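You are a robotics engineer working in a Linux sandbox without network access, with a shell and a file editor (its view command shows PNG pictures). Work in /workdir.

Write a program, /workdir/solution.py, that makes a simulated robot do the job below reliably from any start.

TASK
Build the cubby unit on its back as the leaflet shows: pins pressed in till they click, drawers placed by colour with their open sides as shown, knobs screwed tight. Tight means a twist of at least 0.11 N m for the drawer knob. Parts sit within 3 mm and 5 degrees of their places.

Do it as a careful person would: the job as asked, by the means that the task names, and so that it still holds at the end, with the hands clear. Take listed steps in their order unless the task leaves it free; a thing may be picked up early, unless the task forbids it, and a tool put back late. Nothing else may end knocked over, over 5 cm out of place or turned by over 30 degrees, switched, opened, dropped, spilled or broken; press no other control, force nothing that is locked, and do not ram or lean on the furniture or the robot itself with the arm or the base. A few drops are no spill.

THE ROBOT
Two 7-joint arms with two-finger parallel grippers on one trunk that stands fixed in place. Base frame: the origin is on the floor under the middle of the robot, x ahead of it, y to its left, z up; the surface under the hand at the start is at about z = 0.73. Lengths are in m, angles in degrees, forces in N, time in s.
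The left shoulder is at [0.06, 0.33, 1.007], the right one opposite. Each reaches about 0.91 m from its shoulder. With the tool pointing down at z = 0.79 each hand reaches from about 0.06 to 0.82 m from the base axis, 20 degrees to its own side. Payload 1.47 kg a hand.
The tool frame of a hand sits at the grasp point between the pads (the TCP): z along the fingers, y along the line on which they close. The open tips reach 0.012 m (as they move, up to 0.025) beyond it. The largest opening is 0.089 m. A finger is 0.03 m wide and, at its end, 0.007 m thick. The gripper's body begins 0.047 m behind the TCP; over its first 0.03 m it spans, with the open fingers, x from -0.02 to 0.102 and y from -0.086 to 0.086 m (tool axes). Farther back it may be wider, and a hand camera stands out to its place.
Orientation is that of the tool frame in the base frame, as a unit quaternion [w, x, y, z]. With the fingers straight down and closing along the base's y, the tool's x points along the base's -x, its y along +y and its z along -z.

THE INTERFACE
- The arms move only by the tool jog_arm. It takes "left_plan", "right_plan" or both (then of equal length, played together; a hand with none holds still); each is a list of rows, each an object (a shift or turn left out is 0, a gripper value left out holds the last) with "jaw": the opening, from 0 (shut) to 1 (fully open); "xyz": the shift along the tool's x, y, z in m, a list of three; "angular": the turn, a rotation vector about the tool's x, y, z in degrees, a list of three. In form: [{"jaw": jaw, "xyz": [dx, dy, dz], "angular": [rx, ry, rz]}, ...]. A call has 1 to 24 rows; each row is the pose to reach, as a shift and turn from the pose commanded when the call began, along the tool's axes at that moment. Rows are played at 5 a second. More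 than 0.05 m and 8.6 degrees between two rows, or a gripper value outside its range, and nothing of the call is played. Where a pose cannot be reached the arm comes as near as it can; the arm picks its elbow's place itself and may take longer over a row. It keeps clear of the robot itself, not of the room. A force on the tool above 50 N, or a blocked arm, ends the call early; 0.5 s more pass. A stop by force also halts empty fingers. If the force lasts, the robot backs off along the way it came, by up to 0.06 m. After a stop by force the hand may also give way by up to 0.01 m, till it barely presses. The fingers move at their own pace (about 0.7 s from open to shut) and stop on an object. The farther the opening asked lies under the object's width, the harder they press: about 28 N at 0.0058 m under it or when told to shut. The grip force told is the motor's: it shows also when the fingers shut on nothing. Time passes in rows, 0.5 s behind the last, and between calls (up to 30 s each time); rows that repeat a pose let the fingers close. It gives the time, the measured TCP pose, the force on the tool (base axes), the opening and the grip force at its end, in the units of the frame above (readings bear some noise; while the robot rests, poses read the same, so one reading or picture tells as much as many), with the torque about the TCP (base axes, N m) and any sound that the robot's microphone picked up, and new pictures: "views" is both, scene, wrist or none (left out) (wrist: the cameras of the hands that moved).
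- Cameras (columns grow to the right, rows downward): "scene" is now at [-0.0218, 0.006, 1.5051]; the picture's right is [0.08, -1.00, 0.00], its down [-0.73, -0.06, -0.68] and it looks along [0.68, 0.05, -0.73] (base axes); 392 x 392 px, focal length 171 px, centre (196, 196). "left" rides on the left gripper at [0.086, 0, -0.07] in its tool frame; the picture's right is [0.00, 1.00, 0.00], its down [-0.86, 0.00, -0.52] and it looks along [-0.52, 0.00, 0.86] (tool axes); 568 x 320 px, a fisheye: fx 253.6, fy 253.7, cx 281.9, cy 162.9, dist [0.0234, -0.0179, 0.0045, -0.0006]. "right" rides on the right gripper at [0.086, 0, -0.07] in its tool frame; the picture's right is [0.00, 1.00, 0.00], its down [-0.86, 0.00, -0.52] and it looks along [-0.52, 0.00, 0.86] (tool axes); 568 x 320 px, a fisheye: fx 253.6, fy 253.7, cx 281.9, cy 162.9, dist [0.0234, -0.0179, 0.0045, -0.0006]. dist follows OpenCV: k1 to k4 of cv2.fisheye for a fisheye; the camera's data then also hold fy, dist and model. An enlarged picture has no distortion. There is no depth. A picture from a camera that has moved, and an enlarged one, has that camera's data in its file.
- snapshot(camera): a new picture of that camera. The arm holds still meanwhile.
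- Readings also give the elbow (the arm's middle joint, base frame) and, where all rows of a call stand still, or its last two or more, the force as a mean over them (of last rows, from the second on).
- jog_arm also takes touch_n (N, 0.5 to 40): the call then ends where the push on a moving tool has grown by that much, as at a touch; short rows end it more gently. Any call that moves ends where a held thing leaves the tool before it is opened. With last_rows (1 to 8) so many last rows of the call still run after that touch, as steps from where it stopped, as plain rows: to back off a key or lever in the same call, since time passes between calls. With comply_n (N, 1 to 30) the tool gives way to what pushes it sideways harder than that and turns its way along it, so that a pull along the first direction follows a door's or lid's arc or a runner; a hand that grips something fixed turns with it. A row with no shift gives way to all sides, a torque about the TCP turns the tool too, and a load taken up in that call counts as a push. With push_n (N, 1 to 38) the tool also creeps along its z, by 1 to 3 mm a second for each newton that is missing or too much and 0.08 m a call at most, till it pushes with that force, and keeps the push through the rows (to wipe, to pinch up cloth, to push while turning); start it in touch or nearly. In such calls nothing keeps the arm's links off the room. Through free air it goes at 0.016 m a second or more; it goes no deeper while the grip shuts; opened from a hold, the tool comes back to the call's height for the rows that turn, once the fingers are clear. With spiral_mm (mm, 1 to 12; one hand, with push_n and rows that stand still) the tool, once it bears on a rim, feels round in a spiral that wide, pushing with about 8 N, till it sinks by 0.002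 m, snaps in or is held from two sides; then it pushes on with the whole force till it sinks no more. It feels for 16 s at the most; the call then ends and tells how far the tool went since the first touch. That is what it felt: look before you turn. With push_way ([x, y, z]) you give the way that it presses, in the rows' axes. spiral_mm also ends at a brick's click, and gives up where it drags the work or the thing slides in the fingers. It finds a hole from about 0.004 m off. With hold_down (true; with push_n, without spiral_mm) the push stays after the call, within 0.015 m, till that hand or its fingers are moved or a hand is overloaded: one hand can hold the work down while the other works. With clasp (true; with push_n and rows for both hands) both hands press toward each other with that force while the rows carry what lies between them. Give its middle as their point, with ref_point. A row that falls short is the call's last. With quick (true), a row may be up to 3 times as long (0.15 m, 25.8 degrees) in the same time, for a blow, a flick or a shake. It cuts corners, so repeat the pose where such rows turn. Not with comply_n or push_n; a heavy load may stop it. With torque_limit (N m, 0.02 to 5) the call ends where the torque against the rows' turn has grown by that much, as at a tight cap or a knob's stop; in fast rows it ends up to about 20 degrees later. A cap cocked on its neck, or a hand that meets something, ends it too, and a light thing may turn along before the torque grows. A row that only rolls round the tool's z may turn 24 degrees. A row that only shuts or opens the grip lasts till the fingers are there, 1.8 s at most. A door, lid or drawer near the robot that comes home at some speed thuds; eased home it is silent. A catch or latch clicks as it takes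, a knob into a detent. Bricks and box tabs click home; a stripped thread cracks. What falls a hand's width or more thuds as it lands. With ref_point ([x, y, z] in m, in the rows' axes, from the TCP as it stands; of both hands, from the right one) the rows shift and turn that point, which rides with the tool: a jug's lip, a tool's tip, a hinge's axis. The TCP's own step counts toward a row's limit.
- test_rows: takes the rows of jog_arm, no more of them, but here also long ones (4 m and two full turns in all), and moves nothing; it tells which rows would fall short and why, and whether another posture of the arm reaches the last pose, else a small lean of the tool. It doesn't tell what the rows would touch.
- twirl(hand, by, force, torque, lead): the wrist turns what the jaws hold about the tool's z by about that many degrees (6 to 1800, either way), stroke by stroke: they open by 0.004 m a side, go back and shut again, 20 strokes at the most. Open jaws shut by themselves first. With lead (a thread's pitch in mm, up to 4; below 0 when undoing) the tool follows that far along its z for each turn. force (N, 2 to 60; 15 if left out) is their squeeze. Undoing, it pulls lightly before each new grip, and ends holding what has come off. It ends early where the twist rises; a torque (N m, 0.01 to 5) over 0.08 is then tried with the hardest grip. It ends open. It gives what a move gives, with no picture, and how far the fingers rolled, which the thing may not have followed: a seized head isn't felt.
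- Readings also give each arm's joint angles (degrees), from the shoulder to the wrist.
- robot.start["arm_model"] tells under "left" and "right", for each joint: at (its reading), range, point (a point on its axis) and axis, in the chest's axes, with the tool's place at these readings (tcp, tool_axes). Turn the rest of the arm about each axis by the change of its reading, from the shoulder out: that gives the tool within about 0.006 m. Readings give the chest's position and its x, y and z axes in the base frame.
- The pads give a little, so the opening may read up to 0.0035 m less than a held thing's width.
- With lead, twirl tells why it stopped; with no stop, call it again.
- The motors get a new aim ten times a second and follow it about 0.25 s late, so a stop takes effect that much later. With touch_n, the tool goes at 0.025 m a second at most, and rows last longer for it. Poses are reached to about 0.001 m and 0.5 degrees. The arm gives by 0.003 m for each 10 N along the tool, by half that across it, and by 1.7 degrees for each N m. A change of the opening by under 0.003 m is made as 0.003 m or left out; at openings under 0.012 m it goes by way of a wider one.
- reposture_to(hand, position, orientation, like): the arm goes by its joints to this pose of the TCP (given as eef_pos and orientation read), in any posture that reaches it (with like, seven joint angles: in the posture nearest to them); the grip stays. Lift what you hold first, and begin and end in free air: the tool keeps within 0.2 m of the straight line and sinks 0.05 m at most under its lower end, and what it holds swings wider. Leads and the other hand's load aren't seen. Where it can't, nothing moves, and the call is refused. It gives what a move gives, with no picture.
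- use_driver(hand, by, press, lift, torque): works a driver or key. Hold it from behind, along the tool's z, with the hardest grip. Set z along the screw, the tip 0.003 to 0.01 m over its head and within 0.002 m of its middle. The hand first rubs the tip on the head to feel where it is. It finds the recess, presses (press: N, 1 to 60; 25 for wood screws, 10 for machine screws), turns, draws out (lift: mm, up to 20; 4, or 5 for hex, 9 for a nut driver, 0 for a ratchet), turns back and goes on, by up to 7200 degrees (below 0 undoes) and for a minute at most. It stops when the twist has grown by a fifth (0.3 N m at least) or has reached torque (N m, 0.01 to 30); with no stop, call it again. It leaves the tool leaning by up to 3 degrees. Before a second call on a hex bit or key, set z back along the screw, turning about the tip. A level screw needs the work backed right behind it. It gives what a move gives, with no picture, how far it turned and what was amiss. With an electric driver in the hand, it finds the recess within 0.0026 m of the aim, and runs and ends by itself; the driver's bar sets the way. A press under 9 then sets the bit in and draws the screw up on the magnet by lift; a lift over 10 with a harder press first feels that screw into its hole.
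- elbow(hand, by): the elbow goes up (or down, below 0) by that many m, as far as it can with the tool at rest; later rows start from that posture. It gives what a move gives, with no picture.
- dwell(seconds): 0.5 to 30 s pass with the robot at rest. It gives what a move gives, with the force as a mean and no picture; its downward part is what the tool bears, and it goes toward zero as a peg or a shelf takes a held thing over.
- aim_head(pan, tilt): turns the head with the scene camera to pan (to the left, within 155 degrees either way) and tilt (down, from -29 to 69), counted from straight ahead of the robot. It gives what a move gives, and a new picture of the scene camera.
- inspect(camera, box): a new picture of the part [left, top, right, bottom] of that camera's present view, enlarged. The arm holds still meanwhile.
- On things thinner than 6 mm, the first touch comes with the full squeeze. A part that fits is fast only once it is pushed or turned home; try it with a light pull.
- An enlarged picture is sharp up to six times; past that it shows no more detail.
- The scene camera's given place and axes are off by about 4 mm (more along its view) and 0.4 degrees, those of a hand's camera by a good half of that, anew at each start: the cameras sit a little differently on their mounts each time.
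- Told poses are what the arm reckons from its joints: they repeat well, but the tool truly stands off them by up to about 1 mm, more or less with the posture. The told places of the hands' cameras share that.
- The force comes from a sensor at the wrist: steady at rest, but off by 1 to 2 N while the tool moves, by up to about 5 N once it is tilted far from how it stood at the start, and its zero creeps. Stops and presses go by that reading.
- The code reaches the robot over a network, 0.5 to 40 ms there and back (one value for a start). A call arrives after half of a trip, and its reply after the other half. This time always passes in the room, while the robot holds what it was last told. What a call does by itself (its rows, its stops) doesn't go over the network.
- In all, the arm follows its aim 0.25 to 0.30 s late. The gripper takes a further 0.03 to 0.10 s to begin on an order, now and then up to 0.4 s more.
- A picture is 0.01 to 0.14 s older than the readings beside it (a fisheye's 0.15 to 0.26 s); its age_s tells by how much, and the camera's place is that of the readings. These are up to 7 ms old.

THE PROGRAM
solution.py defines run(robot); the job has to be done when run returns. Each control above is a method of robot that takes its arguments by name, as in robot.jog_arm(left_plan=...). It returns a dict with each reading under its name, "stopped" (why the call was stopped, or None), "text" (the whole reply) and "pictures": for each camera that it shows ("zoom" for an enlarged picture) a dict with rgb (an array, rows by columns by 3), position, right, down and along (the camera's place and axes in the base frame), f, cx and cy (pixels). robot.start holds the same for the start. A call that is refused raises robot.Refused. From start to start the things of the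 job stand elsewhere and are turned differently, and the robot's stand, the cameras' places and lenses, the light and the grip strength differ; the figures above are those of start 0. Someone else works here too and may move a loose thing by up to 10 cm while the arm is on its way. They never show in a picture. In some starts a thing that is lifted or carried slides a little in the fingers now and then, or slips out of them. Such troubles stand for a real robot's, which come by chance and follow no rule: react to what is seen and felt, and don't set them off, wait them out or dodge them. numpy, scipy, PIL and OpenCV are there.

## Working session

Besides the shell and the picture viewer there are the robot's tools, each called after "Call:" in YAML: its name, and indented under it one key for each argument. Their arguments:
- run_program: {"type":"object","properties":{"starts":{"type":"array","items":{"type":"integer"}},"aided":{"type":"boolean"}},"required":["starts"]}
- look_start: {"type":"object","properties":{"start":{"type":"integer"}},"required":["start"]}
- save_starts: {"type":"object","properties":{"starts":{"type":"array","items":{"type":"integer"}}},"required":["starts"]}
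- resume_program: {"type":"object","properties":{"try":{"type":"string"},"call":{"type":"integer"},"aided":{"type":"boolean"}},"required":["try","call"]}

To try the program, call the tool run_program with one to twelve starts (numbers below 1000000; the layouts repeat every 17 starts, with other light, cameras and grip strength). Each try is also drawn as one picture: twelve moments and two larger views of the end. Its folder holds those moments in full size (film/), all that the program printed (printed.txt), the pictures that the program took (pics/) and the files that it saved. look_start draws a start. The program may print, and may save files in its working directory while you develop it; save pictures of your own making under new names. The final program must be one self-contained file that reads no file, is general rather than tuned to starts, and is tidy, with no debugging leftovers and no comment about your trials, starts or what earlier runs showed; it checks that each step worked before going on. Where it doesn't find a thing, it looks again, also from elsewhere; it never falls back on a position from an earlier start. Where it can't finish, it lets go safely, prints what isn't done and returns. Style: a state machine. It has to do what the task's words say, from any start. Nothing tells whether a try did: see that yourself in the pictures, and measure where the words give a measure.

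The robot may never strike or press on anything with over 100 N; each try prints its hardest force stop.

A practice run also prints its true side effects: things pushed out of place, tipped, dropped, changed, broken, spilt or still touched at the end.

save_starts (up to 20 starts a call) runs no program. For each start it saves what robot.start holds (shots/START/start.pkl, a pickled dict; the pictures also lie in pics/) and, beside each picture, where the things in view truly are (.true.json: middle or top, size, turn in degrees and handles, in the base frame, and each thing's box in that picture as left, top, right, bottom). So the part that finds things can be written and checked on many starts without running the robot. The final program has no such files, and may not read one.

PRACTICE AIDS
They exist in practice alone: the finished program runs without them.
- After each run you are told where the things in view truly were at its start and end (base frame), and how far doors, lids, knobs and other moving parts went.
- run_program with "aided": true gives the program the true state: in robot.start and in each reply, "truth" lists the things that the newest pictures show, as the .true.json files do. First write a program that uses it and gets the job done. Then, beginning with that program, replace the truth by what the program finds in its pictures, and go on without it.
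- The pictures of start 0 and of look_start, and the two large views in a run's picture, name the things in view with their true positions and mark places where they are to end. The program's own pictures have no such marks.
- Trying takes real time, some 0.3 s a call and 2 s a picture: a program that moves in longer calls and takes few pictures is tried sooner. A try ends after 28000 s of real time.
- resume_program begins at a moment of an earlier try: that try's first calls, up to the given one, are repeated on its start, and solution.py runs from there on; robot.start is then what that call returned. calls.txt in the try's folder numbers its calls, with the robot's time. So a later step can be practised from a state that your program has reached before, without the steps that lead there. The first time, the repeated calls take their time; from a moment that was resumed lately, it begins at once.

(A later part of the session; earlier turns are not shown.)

```bash
cd /workdir; cat parts/40_world.py parts/45_plan.py
```

```text
# ---------------------------------------------------------------- what is where

# How a part goes in: the heights over its place at which it first meets the unit, at which it is surely
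# on its way and from which it may be let go, the force that counts as a touch, and the hand's greatest lean.
Fit = namedtuple('Fit', 'entry engaged rises force lean')
FITS = {SIDE: Fit(0.008, 0.0055, (0,), 12, 50), SHELF: Fit(0.07, 0.012, (0,), 12, 50),
        DIVIDER: Fit(0.078, 0.0055, (0,), 10, 50), PIN: Fit(0.036, 0.026, (0.014,), 7, 62),
        KNOB: Fit(0.009, 0.0078, (0,), 4, 1),
        **{shape: Fit(0.07, 0.03, (0.002, 0.008, 0.014, 0.022), 8, 35) for shape in DRAWERS.values()}}
CELLS = [(-0.032, -0.2 / 3), (0.032, -0.2 / 3), (0.032, 0), (0.032, 0.2 / 3)]
GROUND = Solids.of((-0.6, 0.6, -0.9, 0.9, -0.1, TABLE_LEVEL), (-0.23, 0.138, -0.45, 0.45, -0.1, MAT_LEVEL))
FURNITURE = GROUND + Solids.of((-0.099, 0.099, -0.05, 0.05, MAT_LEVEL, -0.002),
                               (-0.04, 0.04, -0.136, 0.136, MAT_LEVEL, -0.002))


class Part:
    """A thing that was found, with its pose and the ways in which that pose may be off."""

    def __init__(self, shape, pose, slack):
        self.shape, self.pose, self.slack = shape, pose, slack
        self.votes = np.zeros(4)

    @property
    def solids(self):
        return self.shape.solids.at(self.pose)

    @property
    def middle(self):
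        return apply(self.pose, self.shape.middle)

    def orient(self, views, solids):
        """Settles what the outline leaves open: a drawer's open side, or the spin of a round part."""
        if self.shape.is_round:
            tilted = abs(self.pose[2, 2]) < 0.999
            self.pose = frame(self.pose[:3, 3], np.cross(Z, self.pose[:3, 2]) if tilted else Y, self.pose[:3, 2])
        elif self.shape in DRAWERS.values():
            turned = [self.pose @ turn(Z, 90 * k) for k in range(4)]
            self.votes += [2 * match(self.shape, pose, views, solids) + openness(pose, views, solids)
                           for pose in turned]
            self.pose, self.votes = turned[self.votes.argmax()], np.roll(self.votes, -self.votes.argmax())


class Step:
    """One place on the unit, or on the part of an earlier step, and the part that has been put there."""

    def __init__(self, shape, place, on=None):
        self.shape, self.fit, self.place, self.on = shape, FITS[shape], place, on
        self.part, self.tried, self.fast = None, False, False

    @property
    def target(self):
        if self.on is None or self.on.part is None:
            return self.place
        seats = apply(self.on.part.pose, self.on.shape.seats)
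        return shift(*seats[norm(seats - self.place[:3, 3], axis=1).argmin(), :2], self.place[2, 3])

    def rise(self, part):
        """How high a part stands over this place; infinite if it is not lined up with it."""
        offset = inv(self.target) @ part.pose
        skew = (angle_between(offset[:3, 2], Z) / 2 if self.shape.is_round
                else min(norm(rotvec(offset @ symmetry)) for symmetry in self.shape.symmetry))
        lined_up = part.shape is self.shape and norm(offset[:2, 3]) < 0.0035 and skew < 4.5
        return abs(offset[2, 3]) if lined_up else np.inf

    @property
    def done(self):
        return self.part is not None and self.fast and self.rise(self.part) < 0.0028


def leaflet_steps(origin, colours):
    """The leaflet's steps in their order, for a back panel at this pose and these colours of the cells."""
    def place(x, y, z, degrees=0):
        return origin @ shift(x, y, z) @ turn(Z, degrees)

    sides = [Step(SIDE, place(0, y, HEIGHT)) for y in (-0.1, 0.1)]
    shelves = {x: Step(SHELF, place(x, 0, HEIGHT, 90)) for x in (0.064, 0, -0.064)}
    pins = [Step(PIN, place(x, y, HEIGHT + 0.012), shelves[x]) for x in (0.064, -0.064) for y in (0.1, -0.1)]
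    dividers = [Step(DIVIDER, place(x, y / 3, HEIGHT)) for x, y in ((0.032, -0.1), (0.032, 0.1), (-0.032, -0.1))]
    drawers = [Step(DRAWERS[colour], place(*cell, 0.08, -90)) for colour, cell in zip(colours, CELLS)]
    knobs = [Step(KNOB, place(*cell, 0.102), on) for cell, on in zip(CELLS, drawers)]
    return [*sides, *shelves.values(), *pins, *dividers, *drawers, *knobs]


class World:
    """What is known of the table: the unit's frame, the fixtures, the parts and the steps."""

    def __init__(self, origin):
        self.origin, self.props = origin, []
        self.colours, self.parts, self.steps = [], [], []

    def levels(self, point):
        """The heights on which things may rest at this point."""
        over_panel = (abs(apply(inv(self.origin), point)[:2]) < PANEL.size[:2] / 2).all()
        return self.origin[2, 3] + np.array([-TENON, 0, HEIGHT] if over_panel else [TABLE_LEVEL, MAT_LEVEL])

    def solids(self, *without):
        return sum([(FURNITURE + PANEL.solids).at(self.origin), *self.props,
                    *(part.solids for part in self.parts if part not in without)])

    def obstacles(self, *without):
        """The solids, and while things are missing, the layer over the table in which they may be."""
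        unknown = [Solids.of((-0.3, 0.3, -0.6, 0.6, 0, 0.085)).at(self.origin)] * bool(self.missing())
        return sum([self.solids(*without), *unknown])

    def loose(self, shape):
        placed = [step.part for step in self.steps]
        return [part for part in self.parts if part.shape is shape and part not in placed]

    def in_the_way(self, part):
        """Whether a loose part lies over the back panel."""
        return part.solids.gaps(np.eye(4)[None], PANEL.solids.at(self.origin), -0.2 * Z)[0] < 0

    def missing(self):
        """The shapes of which fewer are known than there must be."""
        wanted = Counter([PIN_BLOCK, *(step.shape for step in self.steps)])
        return wanted - Counter(part.shape for part in self.parts)

    def forget(self, part):
        self.parts = [other for other in self.parts if other is not part]
        self.sort_out()

    def sort_out(self):
        """Finds which part stands in the place of each step."""
        for step in self.steps:
            part = next((part for part in self.parts if step.rise(part) < step.fit.engaged), None)
            step.part, step.fast = part, step.fast and part is not None

    def add_racks(self):
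        """Each board that stands on the mat is flanked by the two blocks of its rack."""
        for part in self.parts:
            if part.shape.size[1] == BOARD and part.pose[2, 2] > 0.99:
                foot = part.solids.bottom() - part.pose[2, 3]
                self.props.append(Solids.of(*((-0.015, 0.015, side * 0.0065, side * 0.0185, foot, foot + 0.02)
                                              for side in (-1, 1))).at(part.pose))

    def confirm(self, part, views, axes=None, least=0.3):
        """Corrects a part's pose as far as the pictures call for it; false if they do not show it there."""
        shape, solids = part.shape, self.solids(part)
        starts = (part.pose, climb(shape, part.pose[None], views, 0.6 * part.slack, axes)[0])
        poses = np.array([part.pose, *(refine(shape, pose, views, solids, part.slack / 3, axes) for pose in starts)])
        scores = np.array([match(shape, pose, views, solids, trust=0.65) for pose in poses])
        best = (scores - np.minimum(12 * apart(poses, part.pose), 0.12)).argmax()
        if scores[best] < least:
            return False
        part.pose = poses[best]
        part.orient(views, solids)
        return True

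    def update(self, views, centre, reach, least):
        """Checks the parts round a point against the pictures, and finds those that are missing."""
        settled = [step.part for step in self.steps if step.done]
        for part in [part for part in self.parts if norm((part.middle - centre)[:2]) < reach]:
            stays = part in settled and match(part.shape, part.pose, views, self.solids(part), trust=0.65) > 0.27
            if not stays and not self.confirm(part, views):
                self.forget(part)
        low = np.array([*centre[:2] - reach, self.origin[2, 3] + TABLE_LEVEL])
        rough = list(guesses(self.missing(), views, low, low + [2 * reach, 2 * reach, 0.17]))
        for is_round in (False, True):
            for step in self.steps:
                if step.tried and step.part is None and step.shape.is_round == is_round:
                    self.consider(Part(step.shape, step.target, sliding(step.shape) / 3), views, 1.2 * least)
            solids = self.solids()
            found = [Part(shape, *settle(shape, pose, views, solids, self.levels(pose[:3, 3]))) for shape, pose in rough
                     if shape.is_round == is_round and self.has_room(shape, pose, 0.007)
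                     and match(shape, pose, views, solids) > 0.6 * least]
            for part in sorted(found, key=lambda part: -match(part.shape, part.pose, views, solids)):
                self.consider(part, views, least)
        self.sort_out()

    def has_room(self, shape, pose, overlap):
        bodies = sum([PANEL.body.at(self.origin), *(part.shape.body.at(part.pose) for part in self.parts)])
        return min(shape.body.at(pose).gap(bodies), shape.solids.at(pose).gap(GROUND.at(self.origin))) > -overlap

    def consider(self, part, views, least):
        """Takes a guess for a missing part if it has room, rests on something and shows well."""
        solids = self.solids()
        if (part.shape in self.missing() and self.has_room(part.shape, part.pose, 0.004)
                and part.solids.gap(solids) < 0.004 and sum(view.shows(part.middle) for view in views) > 1
                and match(part.shape, part.pose, views, solids) > least):
            part.orient(views, solids)
            self.parts.append(part)


# ---------------------------------------------------------------- planning

BITE = 0.0045
SPREAD, LET_GO = 0.014, 0.007
STANDOFF = 0.075
DIRECT_ENOUGH = 9
Grasps = namedtuple('Grasps', 'tool width cost')
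Leg = namedtuple('Leg', 'cost kind goal grasp')


@cache
def grasps_of(shape):
    """The ways to hold a shape: the tool's poses in its frame, the widths and what each costs."""
    rows = []
    for grip in shape.grips:
        axes = [spin[:3, :3] @ grip.axis for spin in shape.symmetry] if shape.is_round else [grip.axis, -grip.axis]
        tools = np.array([frame(grip.point, axis, Y if axis[2] else -Z) @ turn(Y, tilt)
                          @ shift(aside, 0, BITE - tip_length(grip.width))
                          for axis in axes for tilt in range(0, 360, 15) for aside in (0, -0.01, 0.01)])
        clear = (HAND + fingers(grip.width + 0.004)).gaps(tools, shape.solids) > 0.0015
        rows += [(tool, grip.width, grip.cost + 1.5 * (k % 3 > 0)) for k, tool in enumerate(tools) if clear[k]]
    return Grasps(*map(np.array, zip(*rows)))


def crowding(gaps):
    return np.where(gaps < 0.0005, np.inf, 2.5 * (1 - gaps / 0.012) ** 2)


def strains(arms, shape, poses, solids, spread=SPREAD, lean=62):
    """What it costs to take or to leave a part: by arm, by pose of the part and by grasp."""
    grasps = grasps_of(shape)
    tools = np.array(poses)[:, None] @ grasps.tool
    costs = np.array([np.maximum(arm.effort(tools), arm.effort(raised(tools, 0.1))) for arm in arms])
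    costs[:, angle_between(-Z, tools[..., :3, 2]) > lean] = np.inf
    for width in set(grasps.width):
        hand = HAND + fingers(width, width + spread)
        which = np.isfinite(costs).any(0) & (grasps.width == width)
        gaps = hand.gaps(tools[which], solids, -STANDOFF * tools[which][:, :3, 2])
        gaps[gaps > 0] = np.minimum(gaps[gaps > 0], hand.gaps(tools[which][gaps > 0], solids, 0.1 * Z))
        costs[:, which] += crowding(gaps)
    return costs


class Routes:
    """For each arm and grasp, the cheapest next leg of a held part's way to the place of a step.

    A leg goes to the place itself, to a free spot on the mat for a new grasp, or to the other hand.
    """

    def __init__(self, arms, world, step, part):
        self.arms, self.world, self.part, self.shape = arms, world, part, part.shape
        self.grasps, self.solids = grasps_of(part.shape), world.solids(part)
        self.legs = [[Leg(np.inf, None, None, None)] * len(self.grasps.cost) for _ in arms]
        rises, goals = zip(*((rise, raised(step.target @ symmetry, rise))
                             for symmetry in self.shape.symmetry for rise in step.fit.rises))
        costs = strains(arms, self.shape, goals, self.solids, LET_GO, step.fit.lean)
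        self.offer(State.FIT, goals, costs + 60 * np.array(rises)[:, None])

    def costs(self):
        return np.array([[leg.cost for leg in legs] for legs in self.legs])

    def offer(self, kind, goals, costs):
        """Takes over those goals that are cheaper than what is known; costs are by arm, goal and grasp."""
        for a, n in zip(*np.nonzero(costs.min(1) < self.costs())):
            self.legs[a][n] = Leg(costs[a, :, n].min(), kind, goals[costs[a, :, n].argmin()], None)

    def free_spots(self, count=3):
        """Spots on the mat with room round them, the handiest first."""
        grid = np.array([self.world.origin @ shift(x, y, MAT_LEVEL) for x in np.arange(-0.18, 0.1, 0.02)
                         for y in np.arange(-0.4, 0.41, 0.02)])
        radius = max(self.shape.size) / 2 if max(self.shape.size) < 0.1 else 0.05
        room = Solids.rod(radius, 0.05, 0.2).gaps(grid, self.solids[2:], -0.048 * Z, horizon=0.05)
        cost = norm(grid[:, :2, 3] - (0.45, 0), axis=1) - 6 * room
        spots = []
        for spot in grid[np.argsort(cost)][room[np.argsort(cost)] > 0.008]:
            if len(spots) < count and all(apart(spot, other) > 0.12 for other in spots):
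                spots.append(spot)
        return spots

    def rests(self):
        """Poses in which the part may be set down: upright, or lying if it is not upright now."""
        upright = self.part.pose[2, 2] > 0.85
        attitudes = [np.eye(4)] * (self.shape is not PIN)
        if self.shape is PIN or not upright:
            attitudes += ([turn(Y, 83)] if self.shape.is_round
                          else [turn(X, 90), turn(X, -90)] if self.shape.size[1] == BOARD
                          else [turn(Y, 90) @ turn(Z, degrees) for degrees in (0, 90, 180, 270)])
        poses = [spot @ turn(Z, degrees) @ attitude @ shift(-self.shape.middle) for spot in self.free_spots()
                 for attitude in attitudes for degrees in range(0, 360, 45 if attitude[2, 2] < 1 else 30)]
        mat = self.world.origin[2, 3] + MAT_LEVEL
        poses = np.array([raised(pose, mat - self.shape.solids.at(pose).bottom()) for pose in poses])
        return poses[self.shape.solids.gaps(poses, self.solids[2:]) > 0.006] if len(poses) else poses

    def allow_rests(self):
        rests = self.rests()
        if len(rests):
            costs = strains(self.arms, self.shape, rests, self.solids)
            for _ in range(3):
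                onward = (costs + self.grasps.cost + self.costs()[:, None]).min((0, 2))
                self.offer(State.SET_DOWN, rests, costs + onward[:, None] + 6)

    def allow_handover(self, wanted):
        """Adds handovers in the air for the grasps that cost least by wanted."""
        poses = np.array([shift(0.45, 0, 1.08) @ turn(Z, a) @ turn(Y, b) @ turn(Z, c) @ shift(-self.shape.middle)
                          for a in range(0, 360, 30) for b in range(0, 181, 30) for c in range(0, 360, 30)])
        onward, (tools, widths, _) = self.costs() + self.grasps.cost, self.grasps

        def efforts(arm, which):
            hands = poses[:, None] @ tools[which]
            return np.where(arm.outward * arm.wrist(hands)[..., 1] > 0.12, arm.effort(hands), np.inf)

        for a, (giver, taker) in enumerate(itertools.permutations(self.arms)):
            takes = np.argsort(onward[1 - a])[:150]
            takes = takes[widths[takes] == widths[takes[0]]]
            hand, taking = HAND + fingers(widths[takes[0]], widths[takes[0]] + SPREAD), efforts(taker, takes)
            for n in np.argsort(wanted[a])[:min(60, np.isfinite(wanted[a]).sum())]:
                giving = (HAND + fingers(widths[n], widths[n] + LET_GO)).at(tools[n])
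                gaps = hand.gaps(tools[takes], giving, -STANDOFF * tools[takes, :3, 2])
                costs = (efforts(giver, [n]) + taking) / 2 + onward[1 - a, takes] + 3 * crowding(gaps - 0.003) + 8
                h, m = np.unravel_index(costs.argmin(), costs.shape)
                if costs[h, m] < self.legs[a][n].cost:
                    self.legs[a][n] = Leg(costs[h, m], State.HAND_OVER, poses[h], takes[m])

    def best(self, entry):
        """The cheapest total, arm and grasp, given what it costs to come to hold the part each way."""
        if (entry + self.costs()).min() > DIRECT_ENOUGH:
            self.allow_rests()
        if (entry + self.costs()).min() > 2.5 * DIRECT_ENOUGH and not self.shape.is_round:
            self.allow_handover(entry)
        totals = entry + self.costs()
        return totals.min(), *np.unravel_index(totals.argmin(), totals.shape)
```

```bash
cd /workdir; cat parts/50_job.py
```

```text
# ---------------------------------------------------------------- the job

class State(Enum):
    FIND_KIT = auto()
    READ_LEAFLET = auto()
    CALIBRATE = auto()
    SURVEY = auto()
    CHOOSE = auto()
    PICK = auto()
    ROUTE = auto()
    SET_DOWN = auto()
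    HAND_OVER = auto()
    FIT = auto()
    FASTEN = auto()
    CHECK = auto()
    RECOVER = auto()
    REVIEW = auto()
    FINISH = auto()
    DONE = auto()


AREAS = [(-0.13, -0.29), (0.09, -0.29), (-0.03, 0.29), (-0.1, 0), (-0.14, -0.4), (-0.16, -0.2), (0.13, -0.44),
         (0.13, 0), (0.13, 0.3), (-0.17, 0.3), (0, 0.5), (0, -0.58)]
AREA_REACH = 0.16
PATIENCE = 8
KNOB_PITCH, KNOB_TORQUE = 1.0, 0.16
PRESS_FORCE = 28
IN_HAND = np.array([0.003, 0.0003, 0.003, 0.2, 4, 0.2])
PECKS = [radius * turn(Z, degrees)[:3, 0] for radius, step in ((0, 360), (0.0013, 60), (0.0026, 40))
         for degrees in range(0, 360, step)]
Hold = namedtuple('Hold', 'arm part grasp')


class Job:
    """The state machine. Each state is the method of the same name, and gives the next state."""

    def __init__(self, robot):
        self.rig = Rig(robot)
        self.eyes = Eyes(self.rig)
        self.world = self.step = self.hold = self.routes = self.leg = self.hint = None
        self.arm = self.rig.arms[0]
        self.holding = self.jolted = False
        self.troubles = Counter()
        self.vain_surveys = 0

    def run(self):
        state = State.FIND_KIT
        while state is not State.DONE:
            try:
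                state = getattr(self, state.name.lower())()
            except Trouble as trouble:
                print(f'{state.name}: {trouble}')
                self.troubles[self.step] += 1
                state = State.RECOVER if self.troubles[self.step] < PATIENCE else State.FINISH

    # ------------------------------------------------------------ getting about

    def park(self, arm):
        home = shift(0.3, 0.5 * arm.outward, 1.08) @ turn(Z, 180 + 35 * arm.outward) @ FINGERS_DOWN
        if apart(arm.aim, home) > 0.01:
            self.go(arm, home, FULL_OPENING)

    def travel(self, arm, goal, opening=None, onward=()):
        """Takes one hand to the goal, with the other out of its way."""
        self.park(self.rig.other(arm))
        self.arm = arm
        self.go(arm, goal, opening, onward)

    def go(self, arm, goal, opening=None, onward=()):
        """Takes a hand and its load up, over everything and down to the goal, from where it is to go onward."""
        laden = self.holding and self.hold.arm is arm
        body = HAND + fingers(min(arm.opening, opening or 1), max(arm.opening, opening or 0))
        if laden:
            body += self.hold.part.solids.at(inv(self.hold.part.pose @ self.hold.grasp))

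        def way(height):
            return [raised(pose, max(0, height - pose[2, 3])) for pose in (arm.aim, goal)]

        height = min(arm.aim[2, 3], goal[2, 3])
        while self.world and height < 1.15:
            first, last = way(height)
            across = np.array([first, *arm.path([first, last])[len(arm.path([first])):]])
            if body.gaps(across, self.world.obstacles(laden and self.hold.part), horizon=0.02).min() > 0.016:
                break
            height += 0.015
        if not arm.can_reach([*way(height), goal, *onward]):
            try:
                arm.move(raised(arm.aim, max(0, height + 0.08 - arm.aim[2, 3])))
                arm.reposture(way(height + 0.08)[1])
                if not arm.can_reach([goal, *onward]):
                    raise Trouble(f'the {arm.side} arm cannot get there')
            except Trouble:
                arm.mishaps.append(goal)
                raise
        first, last = way(height)
        if apart(first, arm.aim) > 0.001 and opening is not None:
            arm.move(first)
        corners = [pose for pose, end in ((first, arm.aim), (last, goal)) if apart(pose, end) > 0.001]
        arm.move(*corners, goal, opening=opening, settle=1)

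    def descend(self, arm, tool, free):
        """Goes along the fingers to a pose, by feel over the last stretch."""
        arm.move(tool @ shift(0, 0, -free))
        if arm.feel(tool, 10)['stopped'] and norm(arm.pose[:3, 3] - tool[:3, 3]) > 0.003:
            arm.mishaps.append(tool)
            raise Trouble('the fingers met something on their way')

    def withdraw(self, arm, opening=None):
        """Lets go, and backs away along the fingers."""
        self.holding = False
        if opening:
            arm.jaws(opening)
        arm.move(arm.aim @ shift(0, 0, -STANDOFF), settle=1)

    # ------------------------------------------------------------ looking

    def views_of(self, arm, point, radius, rolls):
        """Pictures of a point from several sides with one hand."""
        views = []
        for roll in rolls:
            azimuth = bearing(point - arm.shoulder) + roll
            slants, distances = np.array(list(itertools.product(range(30, -41, -10), (0.32, 0.27)))).T
            poses = np.array([viewpoint(point, azimuth, *choice) for choice in zip(slants, distances)])
            costs = arm.effort(poses) + (30 - slants) / 10 + 10 * (0.32 - distances) + crowding(
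                (HAND + fingers(FULL_OPENING)).gaps(poses, self.world.obstacles(), horizon=0.037) - 0.025)
            if np.isfinite(costs.min()):
                try:
                    self.travel(arm, poses[costs.argmin()], FULL_OPENING)
                except Trouble as trouble:
                    print(f'a viewpoint is left out: {trouble}')
                    continue
                views.append(self.eyes.picture(arm, point, radius))
        return views

    def look_round(self, centre, least):
        """Brings the knowledge of one area up to date from the nearer hand and from the head."""
        arm = min(self.rig.arms, key=lambda arm: norm(arm.shoulder - centre))
        rolls = np.array([-110, 0, 110]) * arm.outward + (0, 25, -25)[self.vain_surveys % 3]
        views = self.views_of(arm, centre, 0.21, rolls)
        self.park(arm)
        views.append(self.eyes.picture(None, centre, 0.21))
        if len(views) > 1:
            self.world.update(views, centre, AREA_REACH, least)

    def close_look(self, arm, part, with_head=False):
        """Pictures of a part from where the hand is."""
        radius = 0.6 * norm(np.subtract(*part.solids[:1].bounds())) + 0.03
        return [self.eyes.picture(eye, part.middle, radius) for eye in (arm, None)[:1 + with_head]]

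    def check_hold(self, with_head):
        """Makes sure that the part is still held, measures how it sits in the fingers and gives the pictures."""
        arm, part, grasp = self.hold
        if not self.grips():
            raise Trouble(f'the {part.shape.name} is no longer held')
        part.pose, part.slack = arm.pose @ inv(grasp), IN_HAND * (3 if self.jolted else 1)
        views = self.close_look(arm, part, with_head)
        self.world.confirm(part, views, axes=arm.pose, least=0)
        self.hold = Hold(arm, part, inv(part.pose) @ arm.pose)
        return views

    def nearest_grasp(self):
        return apart(self.hold.grasp, grasps_of(self.hold.part.shape).tool).argmin()

    @property
    def width(self):
        return grasps_of(self.hold.part.shape).width[self.nearest_grasp()]

    def grips(self):
        return abs(self.hold.arm.opening - self.width) < 0.0045

    # ------------------------------------------------------------ states

    def find_kit(self):
        """Finds the back panel from the head."""
        for arm in self.rig.arms:
            self.park(arm)
        if self.troubles[None]:
            self.eyes.turn_head((0, 25, -25)[self.troubles[None] % 3])
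        level = TABLE_HEIGHT - TABLE_LEVEL
        view = self.eyes.picture(None, np.array([0.55, 0, level]), 0.36)
        spots = np.array([shift(x, y, level) for x in np.arange(0.3, 0.8, 0.012) for y in np.arange(-0.3, 0.3, 0.012)])
        poses = np.concatenate([spots @ turn(Z, degrees) for degrees in range(-40, 41, 8)])
        origin = climb(PANEL, poses, [view], 2 * sliding(PANEL))[0]
        self.world = World(origin)
        if match(PANEL, origin, [view], FURNITURE.at(origin)) < 0.25:
            raise Trouble('the back panel is not in sight')
        return State.READ_LEAFLET

    def read_leaflet(self):
        """Finds the leaflet on its stand, and reads the drawers' colours from its view from above."""
        world = self.world
        views = [self.eyes.picture(None, apply(world.origin, (0.26, 0.03, 0.1)), 0.32)]
        sloped = turn(Y, -60) @ shift(LEAFLET.size[0] / 2, 0, 0)
        poses = np.array([world.origin @ shift(x, y, TABLE_LEVEL + 0.003) @ turn(Z, degrees) @ sloped
                          for x in np.arange(0.14, 0.27, 0.012) for y in np.arange(-0.15, 0.2, 0.012)
                          for degrees in range(-24, 25, 3)])
        slack, solids = 2.5 * sliding(LEAFLET), FURNITURE.at(world.origin)
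        pose = refine(LEAFLET, climb(LEAFLET, poses, views, slack)[0], views, solids, slack,
                      reaches=(0.008, 0.005, 0.003, 0.002))
        squares = np.array([[(-0.103 + 0.39 * x + dx, -0.101 + 0.39 * y + dy, 0) for dx in (-0.007, 0.007)
                             for dy in (-0.007, 0.007)] for x, y in CELLS])
        shown = {colour: views[0].colour_at(views[0].project(apply(pose, squares)), COLOURS.index(colour))[0].mean(1)
                 for colour in DRAWERS}
        colours = [max(DRAWERS, key=lambda colour: shown[colour][k]) for k in range(len(CELLS))]
        if len(set(colours)) < len(CELLS):
            raise Trouble('the leaflet cannot be read')
        world.props = [Solids.of((-0.1485, 0.1485, -0.212, 0.212, -0.15, 0.001)).at(pose)]
        world.colours = colours
        return State.CALIBRATE

    def calibrate(self):
        """Fits the back panel and the three cameras to each other."""
        world, origin = self.world, self.world.origin
        views = [self.eyes.picture(None, origin[:3, 3], 0.17)]
        for arm in self.rig.arms:
            views += self.views_of(arm, origin[:3, 3], 0.19, arm.outward * np.array([-115, -10, 90]))
            for roll in arm.outward * np.array([120, 0, -120]):
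                self.travel(arm, raised(shift(origin[:3, 3]), 0.06) @ turn(Z, arm.outreach(origin) + roll + 180)
                            @ FINGERS_DOWN)
                views.append(self.eyes.picture(arm, origin[:3, 3], 0.1))
        world.origin = refine(PANEL, origin, views, FURNITURE.at(origin), sliding(PANEL) * [7, 7, 1, 1, 1, 3],
                              cameras=list(self.eyes.cameras.values()),
                              reaches=(0.012, 0.008, 0.005, 0.003, 0.002, 0.001, 0.001))
        for camera in self.eyes.cameras.values():
            own = [view for view in views if view.camera is camera]
            if not own or match(PANEL, world.origin, own, FURNITURE.at(world.origin)) < 0.35:
                raise Trouble('a camera does not show the back panel where the others do')
            camera.balance(own, apply(world.origin, [(x, y, 0) for x in (-0.07, 0, 0.07) for y in (-0.07, 0, 0.07)]))
        world.steps = leaflet_steps(world.origin, world.colours)
        return State.SURVEY

    def survey(self):
        """Looks for what is missing: at first for everything, later for the part that is needed."""
        world, first = self.world, not self.world.parts
        areas = [apply(world.origin, (x, y, 0.02)) for x, y in AREAS]
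        if self.hint is not None:
            areas = [np.array([*self.hint[:2], areas[0][2]]), *sorted(areas, key=lambda area: norm(area - self.hint))]
        self.hint = None
        for centre in areas:
            self.look_round(centre, least=max(0.35 - 0.03 * self.vain_surveys, 0.28))
            if not world.missing() or self.step and self.step.shape not in world.missing():
                self.vain_surveys = 0
                break
        else:
            self.vain_surveys += 1
        if first:
            world.add_racks()
        return State.CHOOSE

    def choose(self):
        """Takes up the first step that is not done, and plans a part's way for it."""
        self.step = step = next((step for step in self.world.steps if not step.done), None)
        if step is None:
            return State.REVIEW
        if step.part:
            return State.FASTEN
        arms, options = self.rig.arms, []
        loose = self.world.loose(step.shape)
        entries = {part: strains(arms, part.shape, [part.pose], self.world.solids(part))[:, 0]
                   + grasps_of(part.shape).cost for part in list(filter(self.world.in_the_way, loose)) or loose}
        for part in sorted(entries, key=lambda part: entries[part].min()):
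            if not options or min(options)[0] > DIRECT_ENOUGH + 2:
                routes = Routes(arms, self.world, step, part)
                options.append((*routes.best(entries[part]), len(options), routes))
        if not options or min(options)[0] == np.inf:
            self.hint = next((part.middle for part in entries), None)
            self.hold = None
            raise Trouble(f'there is no {step.shape.name} that a hand can take')
        _, a, n, _, self.routes = min(options)
        self.hold = Hold(arms[a], self.routes.part, self.routes.grasps.tool[n])
        return State.PICK

    def pick(self):
        """Looks at the part from just over it, takes it and lifts it."""
        (arm, part, grasp), width = self.hold, self.width
        tool = part.pose @ grasp
        self.travel(arm, tool @ shift(0, 0, -STANDOFF), width + SPREAD, onward=[tool])
        planned = part.pose
        if not self.world.confirm(part, self.close_look(arm, part)):
            raise Trouble(f'the {part.shape.name} is not where it was')
        if part.shape.is_round:
            part.pose = frame(part.pose[:3, 3], planned[:3, 1], part.pose[:3, 2])
        if apart(part.pose, planned) > 0.01:
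            return State.CHOOSE
        tool = part.pose @ grasp
        arm.move(tool @ shift(0, 0, -STANDOFF + 0.02))
        self.descend(arm, tool, free=0.04)
        arm.jaws(0)
        self.holding, self.jolted = self.grips(), False
        if not self.holding:
            arm.mishaps.append(tool)
            raise Trouble(f'the fingers missed the {part.shape.name}')
        if arm.feel(raised(arm.aim, 0.012), 8)['stopped']:
            self.holding = False
            raise Trouble(f'the {part.shape.name} did not come free')
        arm.move(raised(arm.aim, 0.075), settle=1)
        return State.ROUTE

    def route(self):
        """Finds how the part is held, and with that its next leg."""
        self.check_hold(with_head=False)
        a, n = self.rig.arms.index(self.hold.arm), self.nearest_grasp()
        if self.routes is None or self.routes.legs[a][n].cost > 3 * DIRECT_ENOUGH:
            self.routes = Routes(self.rig.arms, self.world, self.step, self.hold.part)
            entry = np.full_like(self.routes.costs(), np.inf)
            entry[a, n] = 0
            self.routes.best(entry)
        self.leg, self.routes = self.routes.legs[a][n], None
        if self.leg.kind is None:
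            raise Trouble(f'there is no way on for the {self.hold.part.shape.name}')
        return self.leg.kind

    def carry(self, goal, height):
        """Brings the held part to a height over its goal, and gives the pictures that were taken there."""
        arm, part, grasp = self.hold
        self.travel(arm, raised(goal @ grasp, height), onward=[goal @ grasp])
        return self.check_hold(with_head=True)

    def line_up(self, goal, height):
        """Sets the held part squarely at a height over its goal, and gives the tool's pose for the goal."""
        arm, part, grasp = self.hold
        if part.shape.is_round:
            goal = frame(goal[:3, 3], part.pose[:3, 1], goal[:3, 2])
        if apart(part.pose, raised(goal, height)) > 0.04:
            raise Trouble(f'the {part.shape.name} is held otherwise than planned')
        arm.move(raised(goal @ grasp, height), settle=1)
        return goal @ grasp

    def set_down(self):
        """Sets the part on the mat, for a better grasp."""
        arm, part, _ = self.hold
        self.carry(self.leg.goal, 0.025)
        arm.feel(raised(self.line_up(self.leg.goal, 0.012), -0.005), 4, step=0.003)
        part.pose = arm.pose @ inv(self.hold.grasp)
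        self.withdraw(arm, self.width + SPREAD)
        level = levelled(part.shape, part.pose, self.world.levels(part.middle))
        if level is None:
            self.world.forget(part)
            self.hint = part.middle
            return State.SURVEY
        part.pose, part.slack = level, sliding(part.shape)
        part.orient([], None)
        return State.CHOOSE

    def hand_over(self):
        """Passes the part to the other hand in the air."""
        giver, part, _ = self.hold
        taker, grasps, width = self.rig.other(giver), grasps_of(part.shape), self.width
        self.carry(self.leg.goal, 0)
        tool = part.pose @ grasps.tool[self.leg.grasp]
        self.go(taker, tool @ shift(0, 0, -STANDOFF - 0.02), grasps.width[self.leg.grasp] + SPREAD, onward=[tool])
        self.world.confirm(part, self.close_look(taker, part) + self.close_look(giver, part), axes=giver.pose)
        self.descend(taker, part.pose @ grasps.tool[self.leg.grasp], free=0.05)
        taker.jaws(0)
        if abs(taker.opening - grasps.width[self.leg.grasp]) > 0.0045:
            taker.jaws(grasps.width[self.leg.grasp] + SPREAD)
            taker.move(taker.aim @ shift(0, 0, -STANDOFF))
            raise Trouble('the other hand missed the part')
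        self.hold, self.arm = Hold(taker, part, grasps.tool[self.leg.grasp]), taker
        giver.jaws(min(FULL_OPENING, width + SPREAD))
        giver.move(giver.aim @ shift(0, 0, -STANDOFF))
        return State.ROUTE

    def fit(self):
        """Lines the part up with its place as the hand sees it, and lowers it by feel."""
        (arm, part, _), step = self.hold, self.step
        goal = self.leg.goal
        views = self.carry(goal, step.fit.entry + 0.018 + step.target[2, 3] - goal[2, 3])
        if step.on:
            step.on.part.slack = sliding(step.on.shape) / 2
            self.world.confirm(step.on.part, views[:1])
        step.tried, rise = True, goal[2, 3] - step.target[2, 3]
        goal = shift(*step.target[:2, 3] - goal[:2, 3], 0) @ goal
        height = step.fit.entry + (0.004 if part.shape.is_round else 0.008) - rise
        tool = self.line_up(goal, height)
        if not (self.peck_in(tool, height, rise) if part.shape.is_round else self.wiggle_in(tool, rise)):
            self.jolted = True
            raise Trouble(f'the {part.shape.name} does not go in')
        part.pose, part.slack = arm.pose @ inv(self.hold.grasp), IN_HAND
        step.part, step.fast = part, not part.shape.is_round
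        if part.shape is not KNOB:
            self.withdraw(arm, self.width + LET_GO)
        if part.shape.is_round:
            return State.FASTEN
        part.pose = raised(goal, -rise)
        return State.CHECK

    def sinks(self, tool, rise, step):
        """Lowers the held part till it meets something; true if it is surely on its way in."""
        arm, fit = self.hold.arm, self.step.fit
        arm.feel(raised(arm.aim, tool[2, 3] - arm.aim[2, 3] - 0.002 * (rise == 0)), fit.force, step)
        if not self.grips():
            raise Trouble(f'the {self.step.shape.name} is no longer held')
        return arm.pose[2, 3] - tool[2, 3] + rise < fit.engaged

    def wiggle_in(self, tool, rise):
        """Where the part meets a rim, the hand feels round for the way in."""
        for _ in range(2):
            if self.sinks(tool, rise, 0.005):
                return True
            self.hold.arm.press(10, spiral_mm=4)
        return self.sinks(tool, rise, 0.005)

    def peck_in(self, tool, height, rise):
        """A round part would turn in the fingers if it were dragged, so it is set on anew round the aim."""
        arm = self.hold.arm
        for offset in PECKS:
            if offset.any():
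                arm.move(raised(arm.aim, 0.004), shift(offset) @ raised(tool, height))
            if self.sinks(tool, rise, 0.002):
                return True
        return False

    def fasten(self):
        """Screws a knob tight, or presses any other part home; a pin has to click."""
        step, part = self.step, self.step.part
        if part.shape is KNOB:
            self.screw(step, part)
        else:
            self.press_home(step, part)
        step.fast, part.pose = True, step.target
        return State.CHECK

    def from_above(self, part, tools, opening):
        """The arm and the pose among these that are handiest for working on a part."""
        room = crowding((HAND + fingers(opening)).gaps(tools, self.world.solids(part), 0.1 * Z))
        costs = np.array([np.maximum(arm.effort(tools), arm.effort(raised(tools, STANDOFF))) + room
                          + 5 * apart(tools, arm.aim) for arm in self.rig.arms])
        if costs.min() == np.inf:
            raise Trouble(f'no hand gets at the {part.shape.name}')
        a, k = np.unravel_index(costs.argmin(), costs.shape)
        return self.rig.arms[a], tools[k]

    def press_home(self, step, part):
        top = step.target[:3, 3] + (0.009 if part.shape in DRAWERS.values() else 0) * Z
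        tools = np.array([shift(top + tip_length(0) * Z) @ turn(Z, degrees) @ FINGERS_DOWN
                          for degrees in range(0, 360, 10)])
        arm, tool = self.from_above(part, tools, 0)
        self.travel(arm, raised(tool, step.fit.engaged + 0.012), 0, onward=[tool])
        reply = arm.feel(raised(tool, -0.016), PRESS_FORCE, step=0.003)
        left_over = arm.pose[2, 3] - tool[2, 3]
        arm.move(raised(arm.aim, 0.02))
        arm.move(raised(arm.aim, STANDOFF - 0.02), opening=FULL_OPENING, settle=1)
        if not reply['stopped'] or abs(left_over) > (0.004 if 'snap' in reply['text'] else 0.002):
            raise Trouble(f'the {part.shape.name} did not go home')

    def screw(self, step, part):
        arm = self.arm
        if not self.holding:
            grasp = turn(Y, 180) @ shift(0, 0, 0.015 - tip_length(0.024))
            arm, tool = self.from_above(part, np.array([shift(part.pose[:3, 3]) @ spin @ grasp
                                                        for spin in KNOB.symmetry]), 0.024 + SPREAD)
            self.travel(arm, raised(tool, 0.04), 0.024 + SPREAD, onward=[tool])
            self.descend(arm, tool, free=0.025)
        self.holding = False
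        for _ in range(4):
            reply = arm.twirl(by=900, lead=KNOB_PITCH, torque=KNOB_TORQUE)
            if reply['stopped']:
                break
        self.withdraw(arm, 0.024 + SPREAD)
        if 'torque asked for' not in (reply['stopped'] or ''):
            raise Trouble(f'the knob did not get tight: {reply["stopped"]}')

    def check(self):
        """Looks whether the part has come to its place."""
        step, part = self.step, self.step.part
        part.slack = anyhow(part.shape) / 2
        if not self.world.confirm(part, self.close_look(self.arm, part, with_head=True), least=0.25) or not step.done:
            raise Trouble(f'the {part.shape.name} does not show in its place')
        return State.CHOOSE

    def recover(self):
        """Gets the hand clear after a trouble, and goes on from what is left."""
        arm, self.routes = self.arm, None
        if self.holding and self.grips():
            arm.feel(raised(arm.aim, np.clip(self.world.origin[2, 3] + 0.15 - arm.aim[2, 3], 0.002, 0.09)), 25)
            return State.ROUTE
        self.holding = False
        if self.world and arm.aim[2, 3] < self.world.origin[2, 3] + 0.13:
            arm.jaws(min(arm.opening + LET_GO, FULL_OPENING))
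            arm.play(arm.path([arm.aim @ shift(0, 0, -0.05)], step=0.02))
        if not self.world or not self.world.steps:
            return State.FIND_KIT
        part = self.step and (self.step.part or self.hold and self.hold.part)
        if part:
            self.hint = arm.pose[:3, 3] if arm.pose[2, 3] < 1 else part.middle
            self.world.forget(part)
        self.hold = None
        return State.SURVEY

    def review(self):
        """Looks the whole unit over from several sides."""
        self.look_round(apply(self.world.origin, (0, 0, 0.06)), least=0.36)
        if not all(step.done for step in self.world.steps):
            self.hold = None
            raise Trouble('the unit is not as the leaflet shows')
        return State.FINISH

    def finish(self):
        """Lets go of what is held, takes the hands away and tells what is not done."""
        try:
            if self.holding:
                self.hold.arm.feel(raised(self.hold.arm.aim, -0.3), 4)
                self.withdraw(self.hold.arm, self.width + LET_GO)
            for arm in self.rig.arms:
                self.park(arm)
        except Trouble as trouble:
            print(f'The hands could not be parked: {trouble}')
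        steps = self.world.steps if self.world else []
        undone = [step.shape.name for step in steps if not step.done] if steps else ['everything']
        print(f'Not done: {", ".join(undone)}.' if undone else 'The cubby unit is built.')
        return State.DONE


def run(robot):
    Job(robot).run()
```

```bash
cd /workdir; cat dbg.py off.py ed.py
```

```text
# ======== practice only
import pickle, time, traceback, builtins
_log = open('log.txt', 'w'); _J = [None]; _N = [0]
np.set_printoptions(suppress=True, linewidth=220, precision=1, legacy='1.25')
def log(*a):
    j = _J[0]; _log.write(('%6.1f ' % j.rig.readings['t'] if j else '') + ' '.join(map(str, a)) + '\n'); _log.flush()
def print(*a): log('!!', *a)
def pstr(p):
    w = _J[0].world; q = inv(w.origin) @ p if w else p
    return '%s y%.0f t%.1f' % ((q[:3, 3] * 1e3).round(1), bearing(q[:3, 0]), angle_between(Z, q[:3, 2]))
def truth_err(part):
    T = _J[0].rig.readings.get('truth') or []
    lo, hi = part.solids.bounds(); c = (lo.min(0) + hi.max(0)) / 2
    key = part.shape.name.split()[-1] if part.shape not in DRAWERS.values() else part.shape.name
    key = {'panel': 'side', 'board': 'shelf'}.get(key, key)
    T = [t for t in T if key in t['name'] and (key != 'knob' or 'small' not in t['name']) and norm(c - t['centre']) < .03]
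    if not T: return ''
    t = min(T, key=lambda t: norm(c - t['centre']))
    return 'ERR%s ty%s tt%s' % (((c - t['centre']) * 1e3).round(1), t['yaw'], t['tilt'])
_pic = Eyes.picture
def picture(self, arm, point, radius):
    v = _pic(self, arm, point, radius); v.n = _N[0]; _N[0] += 1
    p = dict(self.rig.readings['pictures']['zoom']); ok, p['rgb'] = cv2.imencode('.png', p['rgb'])
    pickle.dump((p, arm.side if arm else 'scene', v.screens.columns, self.rig.readings.get('truth')), open('v%03d.pkl' % v.n, 'wb'))
    return v
Eyes.picture = picture
def dump(name, extra):
    j = _J[0]; w = j.world
    pickle.dump(dict(origin=w.origin, props=[p.columns for p in w.props], colours=w.colours, parts=[(p.shape.name, p.pose, p.slack) for p in w.parts],
                     steps=[(w.parts.index(s.part) if s.part in w.parts else None, s.fast) for s in w.steps],
                     cams={k: (c.mount, c.wood) for k, c in j.eyes.cameras.items()}, **extra), open(name + '.pkl', 'wb'))
_conf = World.confirm; _quiet = [0]
def confirm(self, part, views, axes=None, least=0.3):
    before = part.pose
    if not _quiet[0]: dump('c%03d' % views[0].n, dict(views=[v.n for v in views], part=self.parts.index(part), axes=axes))
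    ok = _conf(self, part, views, axes, least)
    s0, s1 = (match(part.shape, p, views, self.solids(part), .65) for p in (before, part.pose))
    d = (part.pose - before)[:3, 3] * 1e3
    if not _quiet[0] or not ok or norm(d) > 2:
        log('  confirm', part.shape.name, [v.n for v in views], ok, '%.2f>%.2f' % (s0, s1), 'd', d, 'rot %.1f' % (angle_between(before[:3, 2], part.pose[:3, 2])), pstr(part.pose), truth_err(part), *([(part.votes - part.votes[0]).round(2).tolist()] if part.votes.any() else []))
    return ok
World.confirm = confirm
_upd = World.update
def update(self, views, centre, reach, least):
    dump('u%03d' % views[0].n, dict(views=[v.n for v in views], centre=centre, least=least))
    t = time.process_time(); old = list(self.parts); _quiet[0] = 1; _upd(self, views, centre, reach, least); _quiet[0] = 0
    log('  update', [v.n for v in views], pstr(shift(centre)), 'cpu %.0f' % (time.process_time() - t), 'missing', {k.name: n for k, n in self.missing().items()})
    for p in self.parts:
        if p not in old: log('    +', p.shape.name, '%.2f' % match(p.shape, p.pose, views, self.solids(p)), pstr(p.pose), truth_err(p))
World.update = update
_call = Rig.call; _C = [0]
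def call(self, tool, **kw):
    _C[0] += 1
    r = _call(self, tool, **kw)
    heard = [l for l in r['text'].split('\n') if 'heard' in l]
    if r['stopped'] or heard or tool in ('twirl', 'reposture_to') or 'spiral_mm' in kw or 'fall short' in r['text']:
        a = _J[0].arm
        log('   #%d' % _C[0], tool, {k: v for k, v in kw.items() if 'plan' not in k and k not in ('push_way', 'position', 'orientation', 'hand')}, (r['stopped'] or (r['text'] if tool == 'test_rows' else '')).split('; the commanded')[0].replace('the force on the tool changed by as much as was asked', 'touch')[:170], heard, 'tcp', pstr(a.pose).split(' y')[0], 'w%.1f' % (a.opening * 1e3))
    return r
Rig.call = call
def _wrap(name):
    f = getattr(Job, name)
    def g(self):
        _J[0] = self; t = time.process_time()
        if name == 'choose' and self.world.steps:
            k = next((i for i, s in enumerate(self.world.steps) if not s.done), 99)
            if k >= STOP_AT: return State.REVIEW if k == 99 else State.FINISH
        if name not in ('choose', 'route', 'check'): log(name.upper(), '#%d' % _C[0])
        if sum(self.troubles.values()) >= MAX_TROUBLES and name not in ('finish',): return State.FINISH
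        s = f(self)
        if name == 'fit': log('  joints', self.arm.reading('joint angles'), 'elbow', np.array(self.arm.reading('elbow')) * 1e3)
        if name == 'choose' and s is State.PICK:
            a, part, g = self.hold; tool = part.pose @ g; leg = self.routes.legs[self.rig.arms.index(a)][self.nearest_grasp()]
            log('STEP', self.world.steps.index(self.step), part.shape.name, a.side, pstr(part.pose), 'lean %.0f roll %.0f' % (angle_between(-Z, tool[:3, 2]), a.roll_for(tool)), 'g', g[:3, 3] * 1e3, 'w%.0f' % (self.width * 1e3), leg.kind.name, '%.1f' % leg.cost, 'cpu %.1f' % (time.process_time() - t))
        if name == 'route': log('  leg', self.leg.kind.name, pstr(self.leg.goal), '%.1f' % self.leg.cost)
        if name == 'calibrate': log(self.world.origin[:3, 3] * 1e3, self.world.colours)
        return s
    setattr(Job, name, g)
for _s in State:
    if _s is not State.DONE: _wrap(_s.name.lower())
_run = run; MAX_TROUBLES = 4
def run(robot):
    try: _run(robot)
    except Exception: log(traceback.format_exc()); builtins.print('CRASH')
    j = _J[0]; builtins.print('done', sum(s.done for s in j.world.steps), 'troubles', sum(j.troubles.values()))
# offline loader for debug dumps
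import pickle, glob, sys, time, os
src=''.join(open(f).read() for f in sorted(glob.glob('/workdir/parts/*.py')))
exec(compile(src,'parts','exec'))
np.set_printoptions(suppress=True, linewidth=220, precision=1, legacy='1.25')
SH={s.name:s for s in [PANEL,SIDE,SHELF,DIVIDER,PIN,KNOB,PIN_BLOCK,*DRAWERS.values()]}
def load(path):
    d=pickle.load(open(path,'rb')); folder=os.path.dirname(path)
    w=World(d['origin']); w.props=[Solids(*c) for c in d['props']]; w.colours=d['colours']
    w.parts=[Part(SH[n],p,s) for n,p,s in d['parts']]
    w.steps=leaflet_steps(w.origin,w.colours)
    for s,(k,f) in zip(w.steps,d['steps']): s.part=None if k is None else w.parts[k]; s.fast=f
    cams={}
    for k,(m,wood) in d['cams'].items():
        cams[k]=Camera((.002,.3)); cams[k].mount=m; cams[k].wood=wood
    views=[getview(folder,n,cams) for n in d['views']]
    d['cams']=cams
    return w,views,d
def getview(folder,n,cams):
    p,name,scr,truth=pickle.load(open('%s/v%03d.pkl'%(folder,n),'rb'))
    p['rgb']=cv2.imdecode(p['rgb'],1)
    v=View(p,cams[name],Solids(*scr)); v.rgb=p['rgb']; v.truth=truth; v.n=n; v.name=name
    return v
def pstr(w,p):
    q=inv(w.origin)@p
    return '%s y%.0f t%.1f'%((q[:3,3]*1e3).round(1),bearing(q[:3,0]),angle_between(Z,q[:3,2]))
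def terr(part,views):
    T=[t for v in views for t in (v.truth or [])]
    lo,hi=part.solids.bounds(); c=(lo.min(0)+hi.max(0))/2
    key=part.shape.name.split()[-1] if part.shape not in DRAWERS.values() else part.shape.name
    key={'panel':'side','board':'shelf'}.get(key,key)
    T=[t for t in T if key in t['name'] and (key!='knob' or 'small' not in t['name']) and norm(c-t['centre'])<.03]
    if not T: return None,''
    t=min(T,key=lambda t:norm(c-t['centre']))
    return norm(c-t['centre'])*1e3,'ERR%s ty%s tt%s'%(((c-t['centre'])*1e3).round(1),t['yaw'],t['tilt'])
def draw(views,items,w,out='tmp/a.png',cols=2,scale=1.0,crop=None):
    from tools import montage
    L=[]
    for v in views:
        S=2; im=cv2.resize(v.rgb[...,::-1].copy(),None,fx=S,fy=S,interpolation=cv2.INTER_CUBIC)
        for k,(shape,pose) in enumerate(items):
            pts,_,_=v.seen(shape.marks.at(pose),shape.solids.at(pose))
            for u in v.project(pts): cv2.circle(im,tuple(((u+.5)*S).astype(int).tolist()),1,[(0,0,255),(0,255,0),(255,0,0),(255,0,255),(0,255,255)][k%5],-1)
        if crop is not None:
            u=((v.project(crop[0])+.5)*S).astype(int); h=int(crop[1]*v.focal/norm(crop[0]-v.eye)*S)
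            im=cv2.copyMakeBorder(im,2000,2000,2000,2000,cv2.BORDER_CONSTANT)[u[1]+2000-h:u[1]+2000+h,u[0]+2000-h:u[0]+2000+h]
        L.append(cv2.resize(im,(int(640*scale),)*2,interpolation=cv2.INTER_AREA))
    montage(L,out,cols,1.0)
import glob
def sub(a,b,count=1):
    hits=[p for p in sorted(glob.glob('/workdir/parts/*.py'))+['/workdir/dbg.py'] if a in open(p).read()]
    assert len(hits)==1,(hits,a[:80])
    s=open(hits[0]).read(); assert count==0 or s.count(a)==count,(s.count(a),a[:80])
    open(hits[0],'w').write(s.replace(a,b))
def between(a,b,new):
    hits=[p for p in sorted(glob.glob('/workdir/parts/*.py'))+['/workdir/dbg.py'] if a in open(p).read()]
    assert len(hits)==1,(hits,a[:80])
    s=open(hits[0]).read(); i=s.index(a); j=s.index(b,i) if b else len(s)
    open(hits[0],'w').write(s[:i]+new+s[j:])
```

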